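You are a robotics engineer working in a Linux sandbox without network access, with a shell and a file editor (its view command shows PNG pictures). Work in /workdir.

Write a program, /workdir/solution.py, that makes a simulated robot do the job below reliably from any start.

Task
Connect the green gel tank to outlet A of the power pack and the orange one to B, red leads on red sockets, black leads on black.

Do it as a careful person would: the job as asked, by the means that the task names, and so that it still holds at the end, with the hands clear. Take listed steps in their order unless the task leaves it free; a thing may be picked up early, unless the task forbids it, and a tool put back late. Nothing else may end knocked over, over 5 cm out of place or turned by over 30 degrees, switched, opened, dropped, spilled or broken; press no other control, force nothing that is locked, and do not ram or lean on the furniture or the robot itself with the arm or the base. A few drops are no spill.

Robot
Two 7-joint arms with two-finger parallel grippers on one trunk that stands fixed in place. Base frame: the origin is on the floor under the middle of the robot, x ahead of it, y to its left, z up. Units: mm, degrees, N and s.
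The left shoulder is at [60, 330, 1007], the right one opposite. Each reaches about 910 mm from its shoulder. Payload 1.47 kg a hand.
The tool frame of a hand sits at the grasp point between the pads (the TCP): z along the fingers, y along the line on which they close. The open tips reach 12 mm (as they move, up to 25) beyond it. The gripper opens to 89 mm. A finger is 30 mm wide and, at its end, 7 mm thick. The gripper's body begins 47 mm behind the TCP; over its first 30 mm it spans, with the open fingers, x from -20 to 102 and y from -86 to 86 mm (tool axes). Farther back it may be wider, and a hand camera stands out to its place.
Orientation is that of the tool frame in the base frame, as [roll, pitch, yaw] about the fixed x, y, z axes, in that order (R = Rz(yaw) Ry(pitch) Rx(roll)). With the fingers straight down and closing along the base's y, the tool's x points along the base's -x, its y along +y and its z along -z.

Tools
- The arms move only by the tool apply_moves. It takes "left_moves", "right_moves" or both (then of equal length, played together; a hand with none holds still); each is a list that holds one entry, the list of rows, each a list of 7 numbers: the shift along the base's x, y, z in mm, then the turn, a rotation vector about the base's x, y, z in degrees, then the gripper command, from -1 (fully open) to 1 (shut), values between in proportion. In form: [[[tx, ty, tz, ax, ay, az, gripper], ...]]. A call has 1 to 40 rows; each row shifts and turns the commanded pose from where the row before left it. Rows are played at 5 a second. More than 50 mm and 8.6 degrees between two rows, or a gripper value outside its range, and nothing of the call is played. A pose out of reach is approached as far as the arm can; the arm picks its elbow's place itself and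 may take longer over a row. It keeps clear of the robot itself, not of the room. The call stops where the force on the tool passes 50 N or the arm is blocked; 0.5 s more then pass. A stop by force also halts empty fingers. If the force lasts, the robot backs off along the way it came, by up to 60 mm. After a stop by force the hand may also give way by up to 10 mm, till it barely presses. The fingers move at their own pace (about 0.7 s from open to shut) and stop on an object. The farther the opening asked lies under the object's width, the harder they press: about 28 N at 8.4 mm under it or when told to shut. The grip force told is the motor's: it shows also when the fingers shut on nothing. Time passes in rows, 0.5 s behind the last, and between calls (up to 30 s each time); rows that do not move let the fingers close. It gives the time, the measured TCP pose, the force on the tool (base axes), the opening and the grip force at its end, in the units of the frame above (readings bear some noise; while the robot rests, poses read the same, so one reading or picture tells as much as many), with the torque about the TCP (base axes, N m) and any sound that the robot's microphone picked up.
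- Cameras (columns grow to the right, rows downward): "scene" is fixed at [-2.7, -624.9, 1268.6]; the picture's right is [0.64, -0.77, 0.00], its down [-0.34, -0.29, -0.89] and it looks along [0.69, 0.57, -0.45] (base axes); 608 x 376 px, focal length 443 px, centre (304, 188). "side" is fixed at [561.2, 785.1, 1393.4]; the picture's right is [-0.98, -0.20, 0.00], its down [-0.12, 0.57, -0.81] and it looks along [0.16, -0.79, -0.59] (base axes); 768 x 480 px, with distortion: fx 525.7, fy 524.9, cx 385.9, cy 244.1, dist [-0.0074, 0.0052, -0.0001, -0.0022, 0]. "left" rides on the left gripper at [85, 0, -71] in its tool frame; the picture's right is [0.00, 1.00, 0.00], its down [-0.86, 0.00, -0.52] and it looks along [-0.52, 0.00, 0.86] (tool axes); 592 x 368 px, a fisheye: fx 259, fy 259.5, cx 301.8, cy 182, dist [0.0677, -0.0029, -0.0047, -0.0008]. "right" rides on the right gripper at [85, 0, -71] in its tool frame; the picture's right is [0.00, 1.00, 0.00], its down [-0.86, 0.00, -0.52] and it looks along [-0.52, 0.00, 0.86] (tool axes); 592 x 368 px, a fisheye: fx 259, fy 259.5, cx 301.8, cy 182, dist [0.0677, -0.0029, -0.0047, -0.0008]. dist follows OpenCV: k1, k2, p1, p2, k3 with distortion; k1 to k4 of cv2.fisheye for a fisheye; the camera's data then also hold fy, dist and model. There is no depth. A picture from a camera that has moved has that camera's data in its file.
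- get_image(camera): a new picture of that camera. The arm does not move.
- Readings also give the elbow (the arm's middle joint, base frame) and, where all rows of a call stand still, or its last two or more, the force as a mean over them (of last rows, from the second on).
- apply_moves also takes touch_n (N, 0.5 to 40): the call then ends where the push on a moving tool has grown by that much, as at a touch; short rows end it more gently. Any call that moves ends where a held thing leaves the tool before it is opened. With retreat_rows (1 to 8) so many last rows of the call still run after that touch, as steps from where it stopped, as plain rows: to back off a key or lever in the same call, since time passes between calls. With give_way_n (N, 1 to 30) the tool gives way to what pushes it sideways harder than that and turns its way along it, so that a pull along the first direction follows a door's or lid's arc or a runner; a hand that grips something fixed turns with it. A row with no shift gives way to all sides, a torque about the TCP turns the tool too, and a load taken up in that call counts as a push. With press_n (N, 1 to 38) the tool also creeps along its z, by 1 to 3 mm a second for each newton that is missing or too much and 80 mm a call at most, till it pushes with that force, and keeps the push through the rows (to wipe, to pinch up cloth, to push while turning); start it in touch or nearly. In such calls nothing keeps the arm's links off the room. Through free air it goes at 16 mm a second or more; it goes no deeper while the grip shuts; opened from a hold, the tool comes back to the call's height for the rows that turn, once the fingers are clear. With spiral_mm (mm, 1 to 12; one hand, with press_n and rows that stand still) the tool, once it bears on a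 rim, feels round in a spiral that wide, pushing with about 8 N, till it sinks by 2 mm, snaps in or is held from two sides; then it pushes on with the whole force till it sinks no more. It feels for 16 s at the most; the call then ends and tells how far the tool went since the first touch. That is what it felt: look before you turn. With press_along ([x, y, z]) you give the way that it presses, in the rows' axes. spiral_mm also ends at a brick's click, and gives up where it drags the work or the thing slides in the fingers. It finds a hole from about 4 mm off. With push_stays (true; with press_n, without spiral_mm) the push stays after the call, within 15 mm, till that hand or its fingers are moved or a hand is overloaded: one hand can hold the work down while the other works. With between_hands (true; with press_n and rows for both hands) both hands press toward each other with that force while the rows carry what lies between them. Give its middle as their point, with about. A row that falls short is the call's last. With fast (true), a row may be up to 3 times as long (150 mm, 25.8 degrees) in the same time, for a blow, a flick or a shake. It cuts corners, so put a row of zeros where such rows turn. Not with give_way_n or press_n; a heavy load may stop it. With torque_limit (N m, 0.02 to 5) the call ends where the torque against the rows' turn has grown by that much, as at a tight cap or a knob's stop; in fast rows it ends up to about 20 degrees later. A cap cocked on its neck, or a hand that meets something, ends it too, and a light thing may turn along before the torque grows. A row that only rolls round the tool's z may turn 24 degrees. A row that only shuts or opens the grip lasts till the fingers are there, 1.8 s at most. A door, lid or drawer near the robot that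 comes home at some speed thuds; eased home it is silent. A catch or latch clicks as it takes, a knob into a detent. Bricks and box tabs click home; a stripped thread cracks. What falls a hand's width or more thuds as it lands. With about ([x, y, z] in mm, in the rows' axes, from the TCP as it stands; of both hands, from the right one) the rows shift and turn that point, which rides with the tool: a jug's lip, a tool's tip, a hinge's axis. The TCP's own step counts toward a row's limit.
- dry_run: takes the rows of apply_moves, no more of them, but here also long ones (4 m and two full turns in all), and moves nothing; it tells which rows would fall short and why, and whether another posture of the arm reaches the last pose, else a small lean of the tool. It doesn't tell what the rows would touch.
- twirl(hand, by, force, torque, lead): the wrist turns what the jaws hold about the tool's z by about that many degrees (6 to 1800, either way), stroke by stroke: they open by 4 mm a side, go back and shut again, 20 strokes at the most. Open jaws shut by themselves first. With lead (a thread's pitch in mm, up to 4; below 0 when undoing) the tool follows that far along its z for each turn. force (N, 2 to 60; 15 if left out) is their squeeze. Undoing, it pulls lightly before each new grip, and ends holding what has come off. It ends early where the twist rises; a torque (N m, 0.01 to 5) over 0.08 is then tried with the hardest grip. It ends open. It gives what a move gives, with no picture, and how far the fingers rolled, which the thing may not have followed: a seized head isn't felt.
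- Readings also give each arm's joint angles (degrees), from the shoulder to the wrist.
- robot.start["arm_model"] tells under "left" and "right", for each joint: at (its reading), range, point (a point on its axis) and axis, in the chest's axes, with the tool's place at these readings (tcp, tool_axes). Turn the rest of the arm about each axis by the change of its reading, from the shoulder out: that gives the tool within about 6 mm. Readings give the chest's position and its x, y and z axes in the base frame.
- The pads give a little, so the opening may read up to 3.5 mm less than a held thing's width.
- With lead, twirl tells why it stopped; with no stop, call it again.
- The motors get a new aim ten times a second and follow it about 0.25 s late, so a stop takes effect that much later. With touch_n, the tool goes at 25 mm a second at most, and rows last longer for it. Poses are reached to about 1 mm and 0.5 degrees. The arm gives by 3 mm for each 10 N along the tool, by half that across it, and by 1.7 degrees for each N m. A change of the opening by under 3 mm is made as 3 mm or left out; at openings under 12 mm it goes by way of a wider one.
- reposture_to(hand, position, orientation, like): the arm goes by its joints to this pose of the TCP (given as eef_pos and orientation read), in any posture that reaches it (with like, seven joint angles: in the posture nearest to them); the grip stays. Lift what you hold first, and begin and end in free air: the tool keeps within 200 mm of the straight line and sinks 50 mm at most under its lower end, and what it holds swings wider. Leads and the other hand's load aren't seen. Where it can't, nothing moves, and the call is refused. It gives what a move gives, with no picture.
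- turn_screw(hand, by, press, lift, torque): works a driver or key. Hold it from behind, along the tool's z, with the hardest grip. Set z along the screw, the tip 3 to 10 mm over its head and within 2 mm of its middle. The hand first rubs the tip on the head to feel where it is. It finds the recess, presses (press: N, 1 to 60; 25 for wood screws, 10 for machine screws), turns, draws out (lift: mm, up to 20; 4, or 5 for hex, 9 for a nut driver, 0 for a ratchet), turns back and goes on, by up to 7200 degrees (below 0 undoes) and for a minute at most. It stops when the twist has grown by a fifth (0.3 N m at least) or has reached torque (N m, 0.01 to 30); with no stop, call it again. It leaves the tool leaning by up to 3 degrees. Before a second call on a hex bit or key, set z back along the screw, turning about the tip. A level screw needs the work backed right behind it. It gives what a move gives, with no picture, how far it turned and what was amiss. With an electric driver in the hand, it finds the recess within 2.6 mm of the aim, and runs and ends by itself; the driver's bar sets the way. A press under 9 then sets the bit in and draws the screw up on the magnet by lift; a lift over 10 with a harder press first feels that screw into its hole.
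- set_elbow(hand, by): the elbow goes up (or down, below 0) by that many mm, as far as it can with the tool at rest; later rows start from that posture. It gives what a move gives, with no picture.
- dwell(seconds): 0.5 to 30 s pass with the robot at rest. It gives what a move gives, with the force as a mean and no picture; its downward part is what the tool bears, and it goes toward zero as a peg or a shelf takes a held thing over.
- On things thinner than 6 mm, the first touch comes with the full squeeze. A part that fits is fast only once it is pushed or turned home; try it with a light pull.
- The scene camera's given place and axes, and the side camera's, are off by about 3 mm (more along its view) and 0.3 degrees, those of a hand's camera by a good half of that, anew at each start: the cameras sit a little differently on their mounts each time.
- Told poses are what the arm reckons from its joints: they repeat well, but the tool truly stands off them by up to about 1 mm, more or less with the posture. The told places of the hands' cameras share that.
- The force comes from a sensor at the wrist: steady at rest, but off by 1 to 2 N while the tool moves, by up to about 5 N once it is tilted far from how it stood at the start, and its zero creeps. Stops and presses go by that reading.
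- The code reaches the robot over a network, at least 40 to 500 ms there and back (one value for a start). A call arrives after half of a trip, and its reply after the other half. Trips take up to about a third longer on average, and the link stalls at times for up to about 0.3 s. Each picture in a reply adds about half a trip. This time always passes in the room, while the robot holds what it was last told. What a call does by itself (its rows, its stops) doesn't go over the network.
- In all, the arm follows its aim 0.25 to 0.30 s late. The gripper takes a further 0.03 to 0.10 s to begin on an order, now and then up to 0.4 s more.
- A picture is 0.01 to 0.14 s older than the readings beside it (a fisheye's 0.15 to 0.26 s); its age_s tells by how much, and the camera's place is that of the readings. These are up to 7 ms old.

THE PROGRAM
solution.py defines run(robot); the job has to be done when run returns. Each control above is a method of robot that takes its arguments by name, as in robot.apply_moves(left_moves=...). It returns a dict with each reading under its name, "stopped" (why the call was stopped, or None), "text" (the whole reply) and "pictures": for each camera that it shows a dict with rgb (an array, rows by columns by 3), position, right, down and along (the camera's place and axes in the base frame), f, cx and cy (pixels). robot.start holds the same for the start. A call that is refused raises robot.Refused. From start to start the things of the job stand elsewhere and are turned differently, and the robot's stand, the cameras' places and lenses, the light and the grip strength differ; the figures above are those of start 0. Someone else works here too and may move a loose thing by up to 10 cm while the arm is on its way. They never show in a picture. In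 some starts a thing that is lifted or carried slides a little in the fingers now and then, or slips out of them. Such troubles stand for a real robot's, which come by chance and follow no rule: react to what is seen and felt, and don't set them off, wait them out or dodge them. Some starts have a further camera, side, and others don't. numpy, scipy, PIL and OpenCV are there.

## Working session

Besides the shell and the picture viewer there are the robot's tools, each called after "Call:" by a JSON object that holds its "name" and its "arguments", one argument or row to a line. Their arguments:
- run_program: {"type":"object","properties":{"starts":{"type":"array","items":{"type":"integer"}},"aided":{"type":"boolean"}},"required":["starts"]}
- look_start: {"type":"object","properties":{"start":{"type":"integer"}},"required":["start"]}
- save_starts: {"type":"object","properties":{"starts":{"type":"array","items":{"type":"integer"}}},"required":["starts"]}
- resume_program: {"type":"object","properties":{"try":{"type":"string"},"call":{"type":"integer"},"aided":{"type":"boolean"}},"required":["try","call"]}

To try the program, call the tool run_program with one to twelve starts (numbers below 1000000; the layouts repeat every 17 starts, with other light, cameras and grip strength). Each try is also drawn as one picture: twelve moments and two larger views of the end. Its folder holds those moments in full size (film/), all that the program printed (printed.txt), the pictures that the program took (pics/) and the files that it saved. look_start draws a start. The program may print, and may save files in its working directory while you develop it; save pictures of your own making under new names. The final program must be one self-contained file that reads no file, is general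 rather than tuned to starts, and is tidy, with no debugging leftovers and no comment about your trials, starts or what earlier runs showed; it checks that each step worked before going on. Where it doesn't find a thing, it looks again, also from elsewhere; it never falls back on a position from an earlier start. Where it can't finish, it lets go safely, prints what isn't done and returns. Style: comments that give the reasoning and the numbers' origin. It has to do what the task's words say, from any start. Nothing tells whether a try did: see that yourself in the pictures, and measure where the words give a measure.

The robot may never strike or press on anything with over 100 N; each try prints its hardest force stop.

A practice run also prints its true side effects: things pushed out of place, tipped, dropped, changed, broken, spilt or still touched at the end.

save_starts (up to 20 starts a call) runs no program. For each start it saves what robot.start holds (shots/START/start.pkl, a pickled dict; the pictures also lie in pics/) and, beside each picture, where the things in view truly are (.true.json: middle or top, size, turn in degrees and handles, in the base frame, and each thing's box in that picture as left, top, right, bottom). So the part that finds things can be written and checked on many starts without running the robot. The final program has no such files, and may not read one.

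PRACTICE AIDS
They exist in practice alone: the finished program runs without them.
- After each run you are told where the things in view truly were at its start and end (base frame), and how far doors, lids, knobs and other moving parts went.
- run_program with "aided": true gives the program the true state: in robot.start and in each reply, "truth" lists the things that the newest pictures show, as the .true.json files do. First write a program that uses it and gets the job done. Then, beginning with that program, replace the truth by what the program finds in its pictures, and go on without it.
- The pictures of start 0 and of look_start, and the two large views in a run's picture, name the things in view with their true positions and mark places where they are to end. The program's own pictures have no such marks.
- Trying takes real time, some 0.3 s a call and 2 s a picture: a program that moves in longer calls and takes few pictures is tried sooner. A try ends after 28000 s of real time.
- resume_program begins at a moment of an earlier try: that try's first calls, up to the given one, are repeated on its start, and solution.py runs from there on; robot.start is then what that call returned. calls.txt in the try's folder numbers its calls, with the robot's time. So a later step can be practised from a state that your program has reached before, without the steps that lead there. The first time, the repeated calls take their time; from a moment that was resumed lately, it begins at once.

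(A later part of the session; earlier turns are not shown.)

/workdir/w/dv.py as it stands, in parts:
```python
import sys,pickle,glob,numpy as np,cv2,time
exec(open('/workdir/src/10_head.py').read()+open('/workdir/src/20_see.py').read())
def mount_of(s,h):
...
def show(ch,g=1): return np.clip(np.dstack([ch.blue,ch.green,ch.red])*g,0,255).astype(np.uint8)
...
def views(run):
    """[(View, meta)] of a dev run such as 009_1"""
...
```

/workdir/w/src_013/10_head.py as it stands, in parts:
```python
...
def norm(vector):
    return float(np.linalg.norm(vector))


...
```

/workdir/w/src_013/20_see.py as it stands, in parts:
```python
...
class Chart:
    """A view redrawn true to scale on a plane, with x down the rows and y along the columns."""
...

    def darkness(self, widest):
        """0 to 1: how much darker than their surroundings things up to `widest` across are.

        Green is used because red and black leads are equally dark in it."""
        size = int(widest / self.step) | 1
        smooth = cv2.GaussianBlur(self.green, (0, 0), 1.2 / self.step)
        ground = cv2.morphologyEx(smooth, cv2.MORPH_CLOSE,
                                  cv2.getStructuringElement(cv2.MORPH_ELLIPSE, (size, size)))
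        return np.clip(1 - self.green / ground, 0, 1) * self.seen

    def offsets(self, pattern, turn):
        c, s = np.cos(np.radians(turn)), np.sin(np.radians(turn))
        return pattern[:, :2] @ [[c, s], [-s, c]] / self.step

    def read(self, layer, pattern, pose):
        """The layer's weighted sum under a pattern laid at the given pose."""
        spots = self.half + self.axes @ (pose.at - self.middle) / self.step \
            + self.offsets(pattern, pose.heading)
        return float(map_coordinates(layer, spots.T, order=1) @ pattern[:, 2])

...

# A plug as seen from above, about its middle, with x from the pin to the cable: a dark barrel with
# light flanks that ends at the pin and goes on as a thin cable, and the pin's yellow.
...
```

View /workdir/w/m.png

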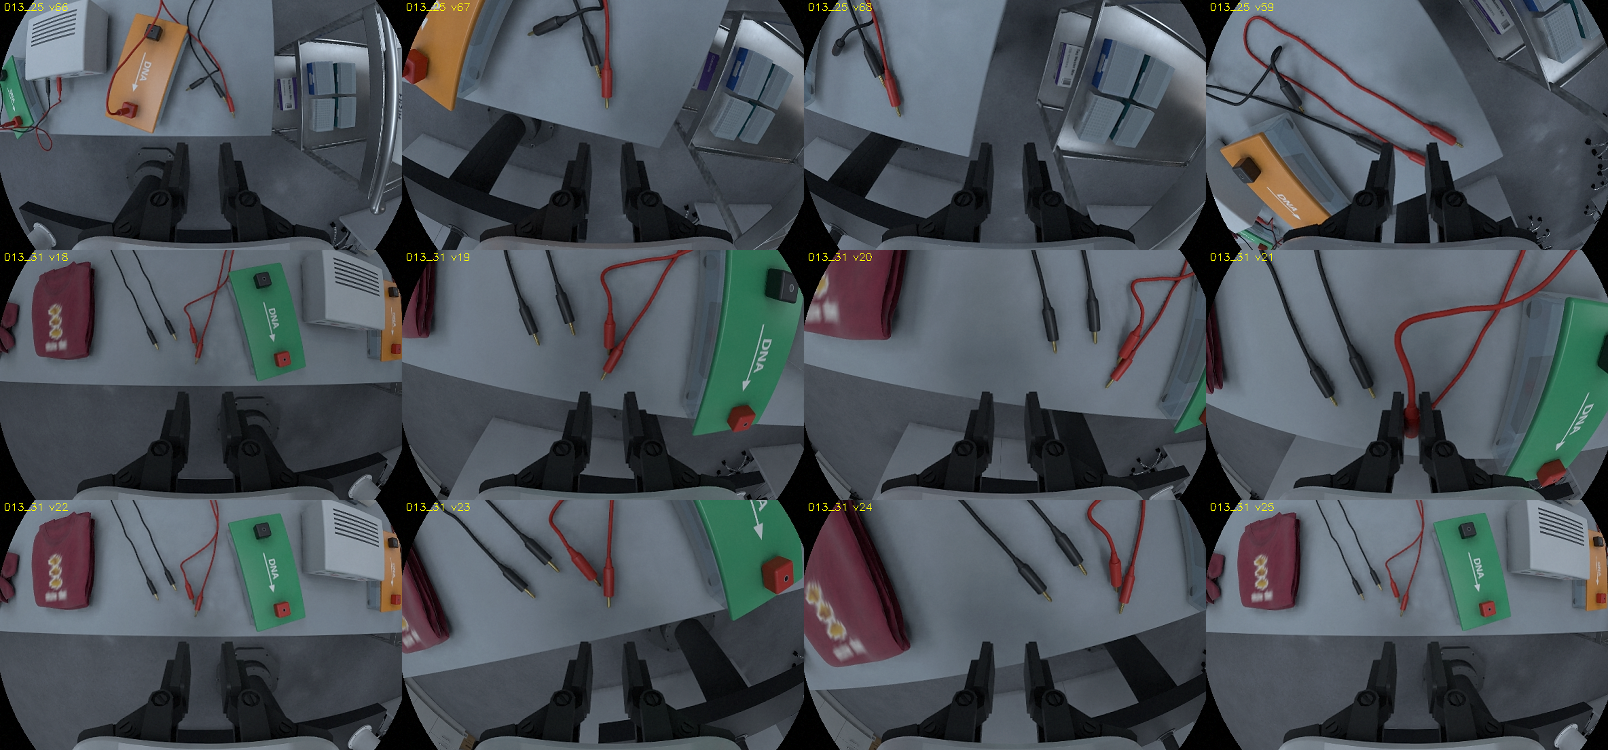

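```bash
cd /workdir && cat > w/push2.py <<'E'
import re,sys,numpy as np
def vec(s): return np.array([float(x) for x in s.split()])
res=[]
for r in sys.argv[1:]:
    L=open('/workdir/runs/'+r.replace('_','_start')+'/log.txt').read().split('\n');tipx=0
    for i,l in enumerate(L):
        m=re.search(r'find_tip .* -> \((\S+) \[(.*?)\]',l)
        if m and float(m[1])>0.085: tipx=vec(m[2])[0]
        if '> push_home' in l:
            a=re.findall(r'\[([^\]]*)\]',l);hole=vec(a[0]);inw=vec(a[1]);inw/=np.linalg.norm(inw);rest=vec(a[2])[:3];seq=[]
            for m in L[i+1:]:
                if '< push' in m or '!!' in m: break
                b=re.findall(r'\[([^\]]*)\]',m)
                if ' m' in m: seq.append(((vec(b[0])-hole)@inw-tipx,(rest-vec(b[1]))@inw,'snap' in m))
            k=[j for j,s in enumerate(seq) if s[2]]
            f=[s for s in seq[:k[0] if k else 99] if s[1]>9.5]
            res.append((r[4:],'T' if abs(inw[2])>.5 else 'P',bool(k),f[0][0] if f else None,seq[k[0]][0] if k else None,max(s[1] for s in seq)))
for kind in 'TP':
    print(kind,'first depth over 9.5 N:',' '.join('%.1f%s'%(x[3],'' if x[2] else '*') for x in sorted([x for x in res if x[1]==kind and x[3]],key=lambda x:x[3])))
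    print(kind,'snap depth',np.percentile([x[4] for x in res if x[1]==kind and x[2]],[0,10,50,90,100]).round(1),'peak',np.percentile([x[5] for x in res if x[1]==kind and x[2]],[0,10,50,90,100]).round(1))
E
python3 w/push2.py 013_{20,21,22,23,24,25,26,28,29,31,32,33}
```

```text
T first depth over 9.5 N: 9.3 9.8 10.0 10.0 10.0 10.1 10.1 10.1 10.2 10.2 10.2 10.2 10.2 10.3 10.3 10.4 10.4 10.4 10.4 10.4 10.5 10.5 10.5 10.5 10.5 10.6 10.6 10.7 10.8 10.8 10.8 10.9 10.9 10.9 11.0 11.0 11.1 11.1 11.2 11.2 11.3 11.6 11.7 11.8 11.9
T snap depth [14.6 15.2 15.9 16.1 16.4] peak [10.4 13.3 18.2 21.6 26.9]
P first depth over 9.5 N: 4.3* 4.7* 5.2* 5.5* 5.7* 6.0* 7.7 7.8* 8.2* 8.5 9.2 9.3 9.5 9.6 9.7 9.9 10.0 10.1 10.2 10.2 10.3 10.4 10.5 10.5 10.5 10.5 10.5 10.6 10.6 10.7 10.7 10.8 10.8 10.8 11.0 11.1 11.1 11.3 11.3 11.3 11.4 11.8 11.9 12.0
P snap depth [14.4 14.9 15.9 16.2 17.2] peak [ 9.5 10.5 18.8 23.1 31. ]
```

```bash
cd /workdir
cat > w/ed.py <<'E'
class Ed:
    def __init__(s,n): s.p='/workdir/src/'+n; s.s=open(s.p).read()
    def rep(s,a,b):
        assert s.s.count(a)==1,(s.s.count(a),a); s.s=s.s.replace(a,b)
    def between(s,a,b,new):
        assert s.s.count(a)==1,(s.s.count(a),a)
        i=s.s.index(a); j=s.s.index(b,i) if b else len(s.s); s.s=s.s[:i]+new+s.s[j:]
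    def save(s): open(s.p,'w').write(s.s)
E
python3 - <<'E'
import sys; sys.path.insert(0,'/workdir/w')
from ed import Ed
e=Ed('20_see.py')
e.between("    def darkness(self, widest):","    def offsets(",'''    def ground(self, widest):
        """The green channel, with the dark things of up to `widest` across wiped out of it.

        Green is used because red and black leads are equally dark in it."""
        size = int(widest / self.step) | 1
        return cv2.morphologyEx(cv2.GaussianBlur(self.green, (0, 0), 1.2 / self.step), cv2.MORPH_CLOSE,
                                cv2.getStructuringElement(cv2.MORPH_ELLIPSE, (size, size)))

    def darkness(self, widest):
        """0 to 1: how much darker than their surroundings things up to `widest` across are."""
        return np.clip(1 - self.green / self.ground(widest), 0, 1) * self.seen

''')
e.rep('''# A plug as seen from above, about its middle''','''def find_edge(view, start, outward):
    """How far the bare table goes on from `start`, up to 320 mm: its shade is even till there."""
    chart = Chart(view, start + 170 * outward, (60, 170), 2, (X, outward))
    shade = np.median(np.log(chart.ground(35)), axis=0)
    # Over 10 mm a soft shadow changes it by under a tenth, the drop to the floor by a third.
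    steps = np.flatnonzero(np.abs(shade[5:] - shade[:-5]) > 0.17)
    return min(2 * steps[0] + 10, 320) if steps.size else 320


# A plug as seen from above, about its middle''')
e.save()
E
cat > w/t11.py <<'E'
import sys,re; sys.path.insert(0,'/workdir/w')
from dv import *
ims=[]
for r in '20 21 22 23 24 25 26 28 29 31 32 33'.split():
    get,M=views('013_'+r); o=[]
    for l in open(f'/workdir/runs/013_start{r}/log.txt').read().split('> lead_order')[1:]:
        n=int(re.search(r' v(\d+) ',l)[1]); v,m=get(n); sd=1 if m['hand']=='left' else -1
        c=np.array(re.search(r'find_tank .*?-> \(\S+ \(\[(.*?)\]',l)[1].split(),float); c[2]=740
        st=c+100*sd*Y; e=find_edge(v,st,sd*Y)
        ch=Chart(v,st+170*sd*Y,(60,170),2,(X,sd*Y)); sh=np.median(np.log(ch.ground(35)),axis=0); d=np.abs(sh[5:]-sh[:-5]); k=int(e/2)-5
        o.append('%s %d y=%d before %.2f at %.2f'%(m['hand'][0],e+100,st[1]+sd*e,d[:max(k-4,1)].max(),d[k:k+6].max()))
    print(r,*o,sep=' | ')
E
python3 w/t11.py
```

```text
20 | l 388 y=603 before 0.09 at 0.26 | r 362 y=-508 before 0.12 at 0.28
21 | l 384 y=551 before 0.05 at 0.18 | r 358 y=-556 before 0.11 at 0.27
22 | l 400 y=561 before 0.15 at 0.37 | r 362 y=-566 before 0.14 at 0.31
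23 | l 400 y=553 before 0.09 at 0.26 | r 340 y=-535 before 0.07 at 0.18
24 | l 408 y=665 before 0.11 at 0.48 | r 354 y=-462 before 0.13 at 0.24
25 | l 392 y=564 before 0.17 at 0.40 | r 352 y=-558 before 0.14 at 0.28
26 | l 390 y=551 before 0.07 at 0.19 | r 368 y=-582 before 0.11 at 0.25
28 | l 398 y=557 before 0.08 at 0.27 | r 360 y=-568 before 0.14 at 0.26
29 | l 384 y=551 before 0.10 at 0.28 | r 360 y=-561 before 0.14 at 0.42
31 | l 398 y=561 before 0.13 at 0.30 | r 322 y=-514 before 0.07 at 0.41
32 | l 406 y=554 before 0.08 at 0.22 | r 302 y=-508 before 0.07 at 0.32
33 | l 398 y=601 before 0.11 at 0.26 | r 356 y=-512 before 0.12 at 0.24
```

```bash
cd /workdir && cat > w/t11.py <<'E'
import sys,re; sys.path.insert(0,'/workdir/w')
from dv import *
ims=[]
for r in '20 21 22 23 24 25 26 28 29 31 32 33'.split():
    get,M=views('013_'+r); o=[]
    for l in open(f'/workdir/runs/013_start{r}/log.txt').read().split('> lead_order')[2:]:
        n=int(re.search(r' v(\d+) ',l)[1]); v,m=get(n); sd=1 if m['hand']=='left' else -1
        c=np.array(re.search(r'find_tank .*?-> \(\S+ \(\[(.*?)\]',l)[1].split(),float); c[2]=740
        st=c+100*sd*Y
        ch=Chart(v,st+170*sd*Y,(170,170),1,(X,sd*Y)); im=np.ascontiguousarray(show(ch,1.2)[::-1])
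        p=np.median(np.log(ch.green[50:290]),axis=0); p-=p[20]
        cv2.polylines(im,[np.int32(np.c_[np.arange(len(p)),250-p*100])],False,(0,255,255)); cv2.putText(im,r,(3,14),0,.5,(0,255,255),1); ims.append(im)
cv2.imwrite('/workdir/w/m.png',np.vstack([np.hstack(ims[i:i+4]) for i in range(0,12,4)]))
E
python3 w/t11.py
```

```text
(no output)
```

View /workdir/w/m.png

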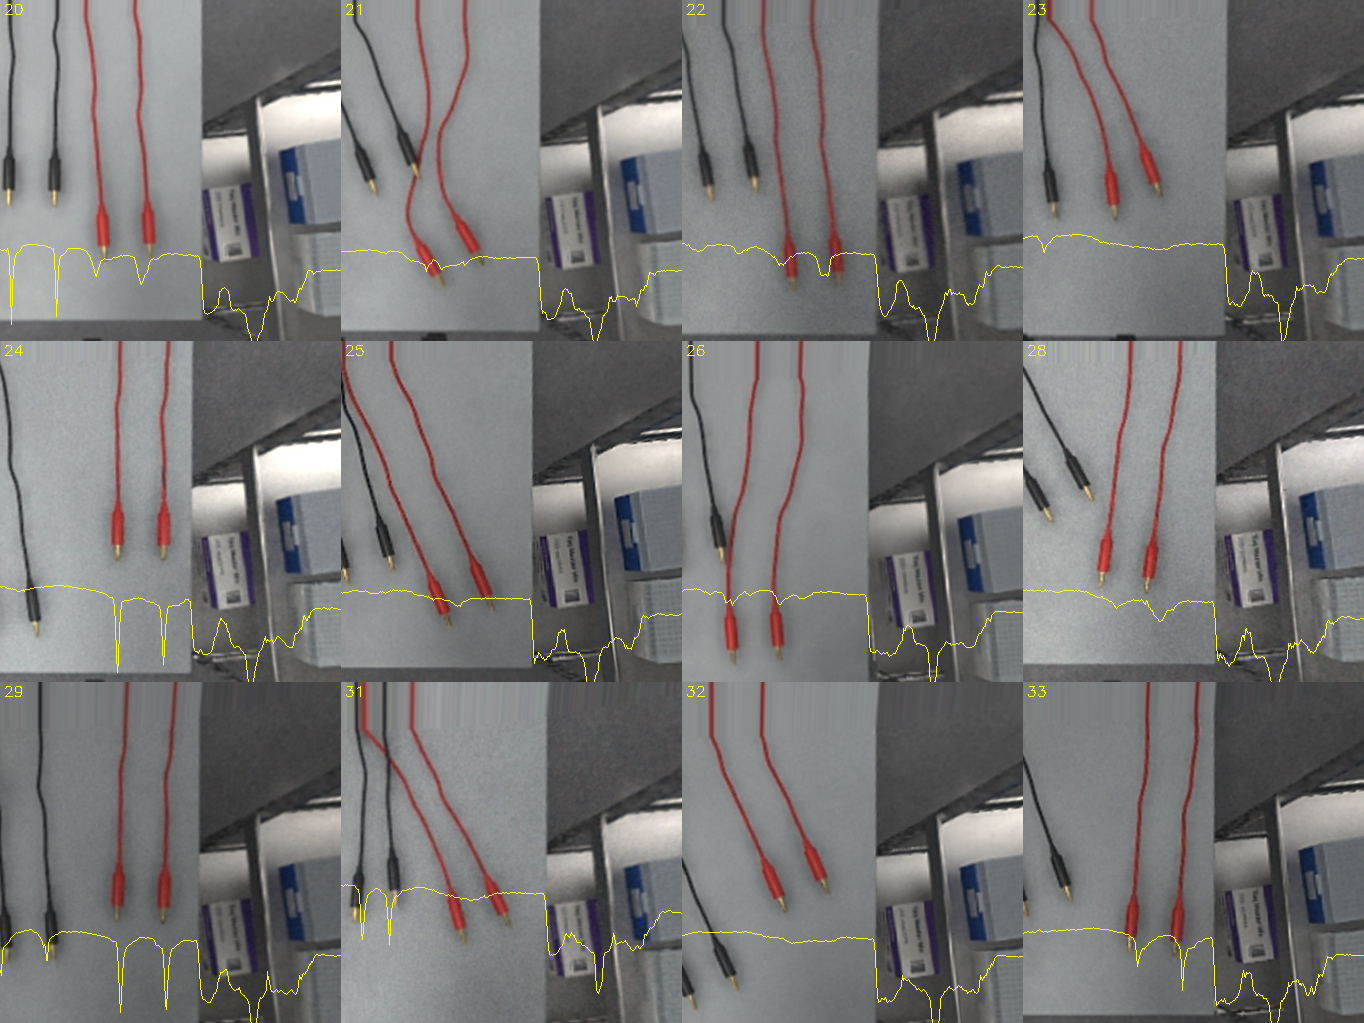

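```bash
cd /workdir && ls && wc -l src/*.py && cat src/10_head.py && cat mk.sh
```

```text
mk.sh
pics
runs
shots
solution.py
src
start0
w
   70 src/10_head.py
  294 src/20_see.py
  210 src/30_hand.py
  122 src/40_bench.py
  533 src/50_worker.py
 1229 total
"""Wire two gel tanks to a power pack with four banana leads.

Each hand works the tank on its own side of the pack.  It takes a plug from the table across the
barrel, with its camera on the cable's side, so that pin and socket show between the fingers in one
picture and the camera's errors cancel.  A lead goes to the tank first and then to the pack, which
the other hand holds down.  Units: mm, degrees, N; base frame unless said otherwise.
"""
from collections import namedtuple

import cv2
import numpy as np
from scipy.ndimage import map_coordinates
from scipy.optimize import minimize
from scipy.spatial.transform import Rotation

X, Y, UP = np.eye(3)

# The equipment's sizes, measured in the hand cameras' pictures.  Heights count from the table.
TANK_HALF = (108, 55)
LID_TOP = 62
POST_TOP = 81
POST_ALONG = {'red': 76, 'black': -76}          # from the lid's middle, toward its red end
PACK_HALF = (75, 95)
PACK_TOP = 94
SOCKET_HEIGHT = 42
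# Sockets to the left of the middle of the pack's face: outlet A (green tank), outlet B (orange).
SOCKET_LEFT = {('green', 'black'): 68, ('green', 'red'): 26,
               ('orange', 'black'): -26, ('orange', 'red'): -68}
PIN = 16                # a plug is a 16 mm pin, a 32 mm barrel and a 10 mm sleeve
PLUG_RADIUS = 6
TIP_TO_MIDDLE = 29

# The gripper.  With the jaws nearly shut the fingertips stand 25 mm beyond the TCP.
FINGERTIP = 25
JAWS = 22               # 5 mm of play on each side of a barrel, and narrow enough between leads
SNUG = 15               # the narrowest opening that does not yet touch a barrel
GRIP_BACK = 6.5         # this far behind a plug's middle the 30 mm pads end 4.5 mm short of the pin
# Outline of one finger and its links: (tool z, reach in y beyond the pad, half width in x).
FINGER = ((25, 7, 15), (8, 12, 15), (-22, 19, 15), (-37, 37, 15), (-50, 46, 31), (-77, 46, 31))

Pose = namedtuple('Pose', 'at heading')
# A plug's heading runs from pin to cable, and its tilt raises the cable's end.
Plug = namedtuple('Plug', 'at heading colour score crowd tilt', defaults=[0])


class Trouble(Exception):
    """A step did not work out; the caller looks again and tries anew."""


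def toward(heading):
    return np.array([np.cos(np.radians(heading)), np.sin(np.radians(heading)), 0.0])


def heading_of(vector):
    return float(np.degrees(np.arctan2(vector[1], vector[0])))


def wrap(angle, near=0):
    """The angle, give or take whole turns, that lies within half a turn of `near`."""
    return (angle - near + 180) % 360 - 180 + near


def norm(vector):
    return float(np.linalg.norm(vector))


def unit(vector):
    return vector / norm(vector)


#!/bin/bash
# mk.sh = dev build with logging; mk.sh final = clean build
cd /workdir
if [ "$1" = final ]; then cat src/*.py > solution.py; else cat src/*.py w/dev.py $1 > solution.py; fi
python3 -c "import ast;ast.parse(open('solution.py').read())" && (python3 -m pyflakes solution.py 2>/dev/null; wc -l solution.py)
```

```bash
cd /workdir && cat src/20_see.py
```

```text
# ---------------------------------------------------------------------------------------- seeing

def finger_points(width):
    """Corners of both fingers' outlines in the tool frame, one array for each finger."""
    return [np.array([(sx * half, side * (width / 2 + y), z) for z, reach, half in FINGER
                      for y in (0, reach) for sx in (-1, 1)]) for side in (-1, 1)]


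class View:
    """A hand camera's picture with its fisheye model."""

    def __init__(self, picture, mount, shift, width):
        """`mount` is the camera's told place and axes on the tool, `shift` what it is off by."""
        self.eye = np.array(picture['position'], float)
        self.axes = np.column_stack([picture[k] for k in ('right', 'down', 'along')])
        self.focal = np.array([picture['f'], picture.get('fy', picture['f'])])
        self.centre = np.array([picture['cx'], picture['cy']])
        self.dist = np.array(picture['dist'], float)
        self.tool = self.axes @ mount[1].T
        self.tcp = self.eye - self.tool @ mount[0]
        self.eye += self.tool @ shift
        # Table, floor and walls are grey, so the median tint of the picture is the colour cast.
        rgb = np.asarray(picture['rgb'], np.float32)
        lit = rgb[rgb.min(axis=2) > 25]
        self.rgb = rgb / np.median(lit / lit.mean(axis=1, keepdims=True), axis=0)
        # The black fingers look like black plugs, so what they cover counts as unseen.
        self.open = np.ones(rgb.shape[:2], np.uint8)
        for finger in finger_points(width):
            for k in range(0, len(finger) - 4, 4):
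                corners = self.pixels(self.tcp + finger[k:k + 8] @ self.tool.T)
                cv2.fillConvexPoly(self.open, cv2.convexHull(np.int32(corners)), 0)
        self.open = cv2.erode(self.open, np.ones((7, 7), np.uint8))     # and 3 px of blur

    def pixels(self, points):
        q = (points - self.eye) @ self.axes
        off = np.hypot(q[..., 0], q[..., 1])
        angle = np.arctan2(off, q[..., 2])
        bent = angle * np.polyval([*self.dist[3::-1], 1], angle ** 2)
        pixels = q[..., :2] * (bent / np.maximum(off, 1e-9))[..., None] * self.focal + self.centre
        return np.where(angle[..., None] < 1.5, pixels, pixels * 9)     # the model ends near 90 deg

    def onto(self, point, plane, normal):
        """Where the line of sight through `point` meets the plane through `plane`."""
        ray = point - self.eye
        return self.eye + ray * ((plane - self.eye) @ normal) / (ray @ normal)


class Chart:
    """A view redrawn true to scale on a plane, with x down the rows and y along the columns."""

    def __init__(self, view, middle, half, step, axes=(X, Y)):
        self.middle, self.step, self.axes = np.array(middle, float), step, np.array(axes)
        self.half = np.round(np.array(half) / step).astype(int)
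        rows, columns = np.mgrid[-self.half[0]:self.half[0] + 1, -self.half[1]:self.half[1] + 1]
        points = self.middle + np.dstack([rows, columns]) * step @ self.axes
        pixels = view.pixels(points).astype(np.float32)
        rgb = cv2.remap(view.rgb, pixels, None, cv2.INTER_CUBIC, borderMode=cv2.BORDER_REPLICATE)
        # The offset keeps the grain in dark parts from showing as colour.
        self.red, self.green, self.blue = np.maximum(rgb, 0).transpose(2, 0, 1) + 6
        rim = np.linalg.norm((pixels - view.centre) / view.focal, axis=2) > 1.12    # lens's edge
        self.seen = (cv2.remap(view.open, pixels, None, cv2.INTER_NEAREST) > 0) & ~rim

    def ground(self, widest):
        """The green channel, with the dark things of up to `widest` across wiped out of it.

        Green is used because red and black leads are equally dark in it."""
        size = int(widest / self.step) | 1
        return cv2.morphologyEx(cv2.GaussianBlur(self.green, (0, 0), 1.2 / self.step), cv2.MORPH_CLOSE,
                                cv2.getStructuringElement(cv2.MORPH_ELLIPSE, (size, size)))

    def darkness(self, widest):
        """0 to 1: how much darker than their surroundings things up to `widest` across are."""
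        return np.clip(1 - self.green / self.ground(widest), 0, 1) * self.seen

    def offsets(self, pattern, turn):
        c, s = np.cos(np.radians(turn)), np.sin(np.radians(turn))
        return pattern[:, :2] @ [[c, s], [-s, c]] / self.step

    def read(self, layer, pattern, pose):
        """The layer's weighted sum under a pattern laid at the given pose."""
        spots = self.half + self.axes @ (pose.at - self.middle) / self.step \
            + self.offsets(pattern, pose.heading)
        return float(map_coordinates(layer, spots.T, order=1) @ pattern[:, 2])

    def response(self, layer, pattern, turn):
        """What `read` gives at every pixel."""
        spots = np.round(self.offsets(pattern, turn)).astype(int)
        reach = np.abs(spots).max(axis=0)
        kernel = np.zeros(2 * reach + 1, np.float32)
        np.add.at(kernel, tuple((spots + reach).T), pattern[:, 2])
        return cv2.filter2D(np.float32(layer), -1, kernel, borderType=cv2.BORDER_REPLICATE)

    def matches(self, parts, turns=(0,), apart=10):
        """Yields (score, pose) of a thing, the best first.

        Its parts are pairs of layer and pattern.  The weakest part gives the score, so that all
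        of them have to be there; all together then settle the pose."""
        best = np.full(self.seen.shape, -np.inf, np.float32)
        best_turn = np.zeros_like(best)
        for turn in turns:
            weakest = np.min([self.response(*part, turn) for part in parts], axis=0)
            best_turn[weakest > best] = turn
            best = np.maximum(best, weakest)

        def pose(x):
            return Pose(self.middle + x[:2] @ self.axes, x[2] if len(turns) > 1 else turns[0])

        while True:
            peak = np.unravel_index(best.argmax(), best.shape)
            start = np.r_[(peak - self.half) * self.step, best_turn[peak]]
            simplex = start + np.vstack([np.zeros(3), np.diag([self.step, self.step, 3])])
            fit = minimize(lambda x: -sum(self.read(*part, pose(x)) for part in parts), start,
                           method='Nelder-Mead', options={'initial_simplex': simplex, 'maxfev': 200})
            yield float(best[peak]), pose(fit.x)
            cv2.circle(best, (int(peak[1]), int(peak[0])), int(apart / self.step), -9, -1)


def patch(xs, ys, weight, pitch=1.0):
    """Points (x, y, weight) that fill a rectangle and share the weight."""
    x, y = np.meshgrid(*(np.linspace(a, b, int(abs(b - a) / pitch) + 1) for a, b in (xs, ys)))
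    return np.column_stack([x.ravel(), y.ravel(), np.full(x.size, weight / x.size)])


def both_sides(xs, ys, weight, pitch=1.0):
    half = patch(xs, ys, weight / 2, pitch)
    return np.vstack([half, half * [1, -1, 1]])


def arc(radii, start, weight, span=60):
    points = [r * toward(a)[:2] for r in radii for a in range(start, start + span, 15)]
    return np.column_stack([points, np.full(len(points), weight / len(points))])


def excess(a, b):
    """By how much one colour channel outweighs another, whatever the brightness."""
    return (a - b) / (a + b)


def lid_pattern():
    """The whole lid, and a 6 mm band on each side of its edge that pins the edge down."""
    long, wide = TANK_HALF
    parts = [patch((-long, long), (-wide, wide), 0.5, 4)]
    for offset, weight in ((-1, 0.125), (1, -0.125)):
        band = np.array([1, 6]) * offset
        ends = patch(long + band, (-wide, wide), weight / 2, 2)
        parts += [both_sides((-long, long), wide + band, weight, 2), ends, ends * [-1, 1, 1]]
    return np.vstack(parts)


def find_tank(view, colour, middle, half):
    """Score (1: all of it in plain view) and pose of a lid in the plane of `middle`.

    The heading points to the red post."""
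    chart = Chart(view, middle, half, 2)
    warm, yellow = excess(chart.red, chart.green), excess(chart.green, chart.blue)
    # The lids reach 0.25 in this measure, their glow on the white pack 0.08.
    tint = np.minimum(warm if colour == 'orange' else -warm, yellow)
    lid = np.clip((tint - 0.12) / 0.05, -1, 1) * chart.seen
    score, tank = next(chart.matches([(lid, lid_pattern())], range(-90, 90, 4)))
    redness = {}
    for heading in (tank.heading, tank.heading + 180):
        post = tank.at + POST_ALONG['red'] * toward(heading) + (POST_TOP - LID_TOP) * UP
        top = Chart(view, post, (9, 9), 1)
        redness[heading] = np.median(excess(top.red, top.green))
    return score, Pose(tank.at, wrap(max(redness, key=redness.get)))


def find_pack(view, middle, half):
    """Score and pose of the pack's top; the heading points from its face to its back.

    It is known by its vents: six dark lines of 140 mm, from 3 to 53 mm behind the middle."""
    chart = Chart(view, middle, half, 1.25)
    vents = [patch((x - 1, x + 1), (-68, 68), 1 / 6) for x in range(3, 54, 10)]
    ribs = [patch((x - 1, x + 1), (-68, 68), -1 / 7) for x in range(-2, 59, 10)]
    plain = [both_sides((0, 56), (72, 80), -0.15), both_sides((0, 56), (60, 68), 0.15),
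             patch((-14, -4), (-68, 68), -0.2), patch((60, 68), (-68, 68), -0.2)]
    return next(chart.matches([(chart.darkness(9), np.vstack(vents + ribs + plain))],
                              np.arange(-45, 46, 1.5)))


def find_edge(view, start, outward):
    """How far the bare table goes on from `start`, up to 320 mm: its shade is even till there."""
    chart = Chart(view, start + 170 * outward, (60, 170), 2, (X, outward))
    shade = np.median(np.log(chart.ground(35)), axis=0)
    # Over 10 mm a soft shadow changes it by under a tenth, the drop to the floor by a third.
    steps = np.flatnonzero(np.abs(shade[5:] - shade[:-5]) > 0.17)
    return min(2 * steps[0] + 10, 320) if steps.size else 320


# A plug as seen from above, about its middle, with x from the pin to the cable: a dark barrel with
# light flanks that ends at the pin and goes on as a thin cable, and the pin's yellow.
BARREL = np.vstack([patch((-11, 17), (-4.5, 4.5), 1), both_sides((-11, 17), (8, 11), -0.8),
                    both_sides((-26, -15), (3.5, 6), -0.3), patch((20, 40), (-1.5, 1.5), 0.2),
                    both_sides((26, 40), (5, 8), -0.2)])
BRASS = [np.vstack([patch((-27, -15), (-1.2, 1.2), 1), patch((-27, -15), flank, -1)])
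         for flank in ((4, 6), (-6, -4))]
CORE = patch((-10, 16), (-4, 4), 1)
FINGER_ROOM = both_sides((-10, 23), (8.5, 19), 1)


def find_plugs(view, middle, half, axes=(X, Y)):
    """The free plugs that lie in a plane through `middle`, the plainest first."""
    chart = Chart(view, middle, half, 1, axes)
    dark = np.clip((chart.darkness(35) - 0.2) / 0.3, 0, 1)      # a lead gives 0.6, its shadow 0.2
    yellow = np.minimum(chart.red, chart.green) - chart.blue
    brass = np.clip(yellow / cv2.blur(chart.green, (25, 25)), 0, 0.25) * chart.seen * 6
    parts = [(dark, BARREL)] * 2 + [(brass, pattern) for pattern in BRASS]
    plugs = []
    for count, (score, pose) in enumerate(chart.matches(parts, range(-180, 180, 10), apart=11)):
        if score < 0.4 or count == 25:
            return plugs
        redness = chart.read(excess(chart.red, chart.green), CORE, pose)
        if chart.read(dark, CORE, pose) > 0.68 and all(norm(pose.at - p.at) > 9 for p in plugs):
            plugs.append(Plug(*pose, 'red' if redness > 0.25 else 'black', score,
                              chart.read(np.float32(dark > 0.7), FINGER_ROOM, pose)))


def find_hole(view, guess, inward):
    """Score, place and colour of the empty socket near `guess`, on a face square to `inward`.

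    Its mouth is a light ring, 2.9 mm in radius, round a dark hole."""
    across = unit(view.tool[:, 1] - inward * (view.tool[:, 1] @ inward))
    chart = Chart(view, guess, (22, 18), 0.3, (np.cross(inward, across), across))
    light = np.log(cv2.GaussianBlur(chart.green + chart.blue, (0, 0), 1))
    # Every sixth of the ring has to be lighter than both sides of it, which no edge or letter is.
    sixths = [np.vstack([arc([2.6, 2.9, 3.2], start, 1), arc(beside, start, -1)])
              for start in range(0, 360, 60) for beside in ([0.6, 1.2], [4.6, 5.2])]
    score, hole = next(chart.matches([(light, sixth) for sixth in sixths]))
    redness = chart.read(excess(chart.red, chart.green), arc([5, 6], 0, 1, 360), hole)
    return score, hole.at, 'red' if redness > 0.25 else 'black'


def find_tip(view, guess, within):
    """Score and place of the held pin's tip, both it and `guess` in the tool frame, and how long
    a piece of the pin shows before the barrel.

    One view leaves its depth open: it is taken to lie at the guess's tool z."""
    chart = Chart(view, view.tcp + view.tool @ guess, (within + 15, 7), 0.3, view.tool.T[:2])
    brass = excess(np.minimum(chart.red, chart.green), chart.blue)
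    end = np.vstack([patch((0.3, 4), (-1, 1), 1, 0.5), patch((-4, -0.3), (-1, 1), -1, 0.5)])
    sides = [np.vstack([patch((1.5, 5), (-1, 1), 1, 0.5), patch((1.5, 5), ys, -1, 0.5)])
             for ys in ((3, 4), (-4, -3))]
    for score, seen in chart.matches([(brass, part) for part in (end, end, *sides)], apart=2):
        tip = view.tool.T @ (seen.at - view.tcp)
        # The jaws hold the plug in their middle, or beside a cable that they caught with it.
        if abs(tip[1]) < 2.5 and abs(tip[0] - guess[0]) < within or score < 0:
            break
    along = [chart.read(brass, patch((x, x), (-1, 1), 1, 0.5), seen) for x in np.arange(1.5, 15, 0.25)]
    return score, tip, 1.5 + 0.25 * np.sum(np.minimum.accumulate(along) > np.median(along[:10]) / 2)


def find_camera_shift(view, width):
    """Score, and the shift of the camera on its mount that makes it see the fingertips in place.

    A camera sits up to 4 mm off, which would use up the play between the jaws and a plug."""
    middle = np.array([13.8, 0, FINGERTIP])     # of the fingertips' corners on the camera's side
    chart = Chart(view, view.tcp + view.tool @ middle, (9, 22), 0.3, view.tool.T[:2])
    end = np.vstack([patch((-2, -0.3), (2, 5), -1, 0.5), patch((0.3, 2), (2, 5), 1, 0.5)])
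    pad = np.vstack([patch((-8, -1), (1, 2.7), -1, 0.5), patch((-8, -1), (-1.3, 0.4), 1, 0.5)])
    edges = [(edge + [0, width / 2, 0]) * [1, side, 1] for edge in (end, pad) for side in (-1, 1)]
    score, seen = next(chart.matches([(np.log(chart.green), edge) for edge in edges]))
    return score, middle - view.tool.T @ (seen.at - view.tcp)


def nearest_point(*sights):
    """The point nearest to some (eye, point) lines of sight, and by how much they miss it."""
    across = [np.eye(3) - np.outer(p - eye, p - eye) / norm(p - eye) ** 2 for eye, p in sights]
    point = np.linalg.solve(sum(across), sum(m @ eye for m, (eye, _) in zip(across, sights)))
    return point, sum(norm(m @ (point - eye)) for m, (eye, _) in zip(across, sights))


def fit_plug(views, plug):
    """The plug in space, from a view from above and one from aside; None if they do not agree.

    Each view shows it best in a plane that holds its axis and faces the camera.  The axis is where
    the two planes of sight through the plug meet."""
    at, axis = plug.at, toward(plug.heading)
    for _ in range(3):
        sights, normals = [], []
        for view in views:
            axes = np.array([axis, unit(np.cross(at - view.eye, axis))])
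            seen = [other for other in find_plugs(view, at, (70, 70), axes)
                    if other.colour == plug.colour and abs(other.heading) < 50]
            if not seen:
                return None
            other = min(seen, key=lambda other: norm(other.at - at))
            sights.append((view.eye, other.at))
            normals.append(np.cross(other.at - view.eye, toward(other.heading)[:2] @ axes))
        at, miss = nearest_point(*sights)
        axis = unit(np.cross(*normals) * (np.cross(*normals) @ axis))
    if miss > 4:
        return None
    return plug._replace(at=at, heading=heading_of(axis), tilt=float(np.degrees(np.arcsin(axis[2]))))
```

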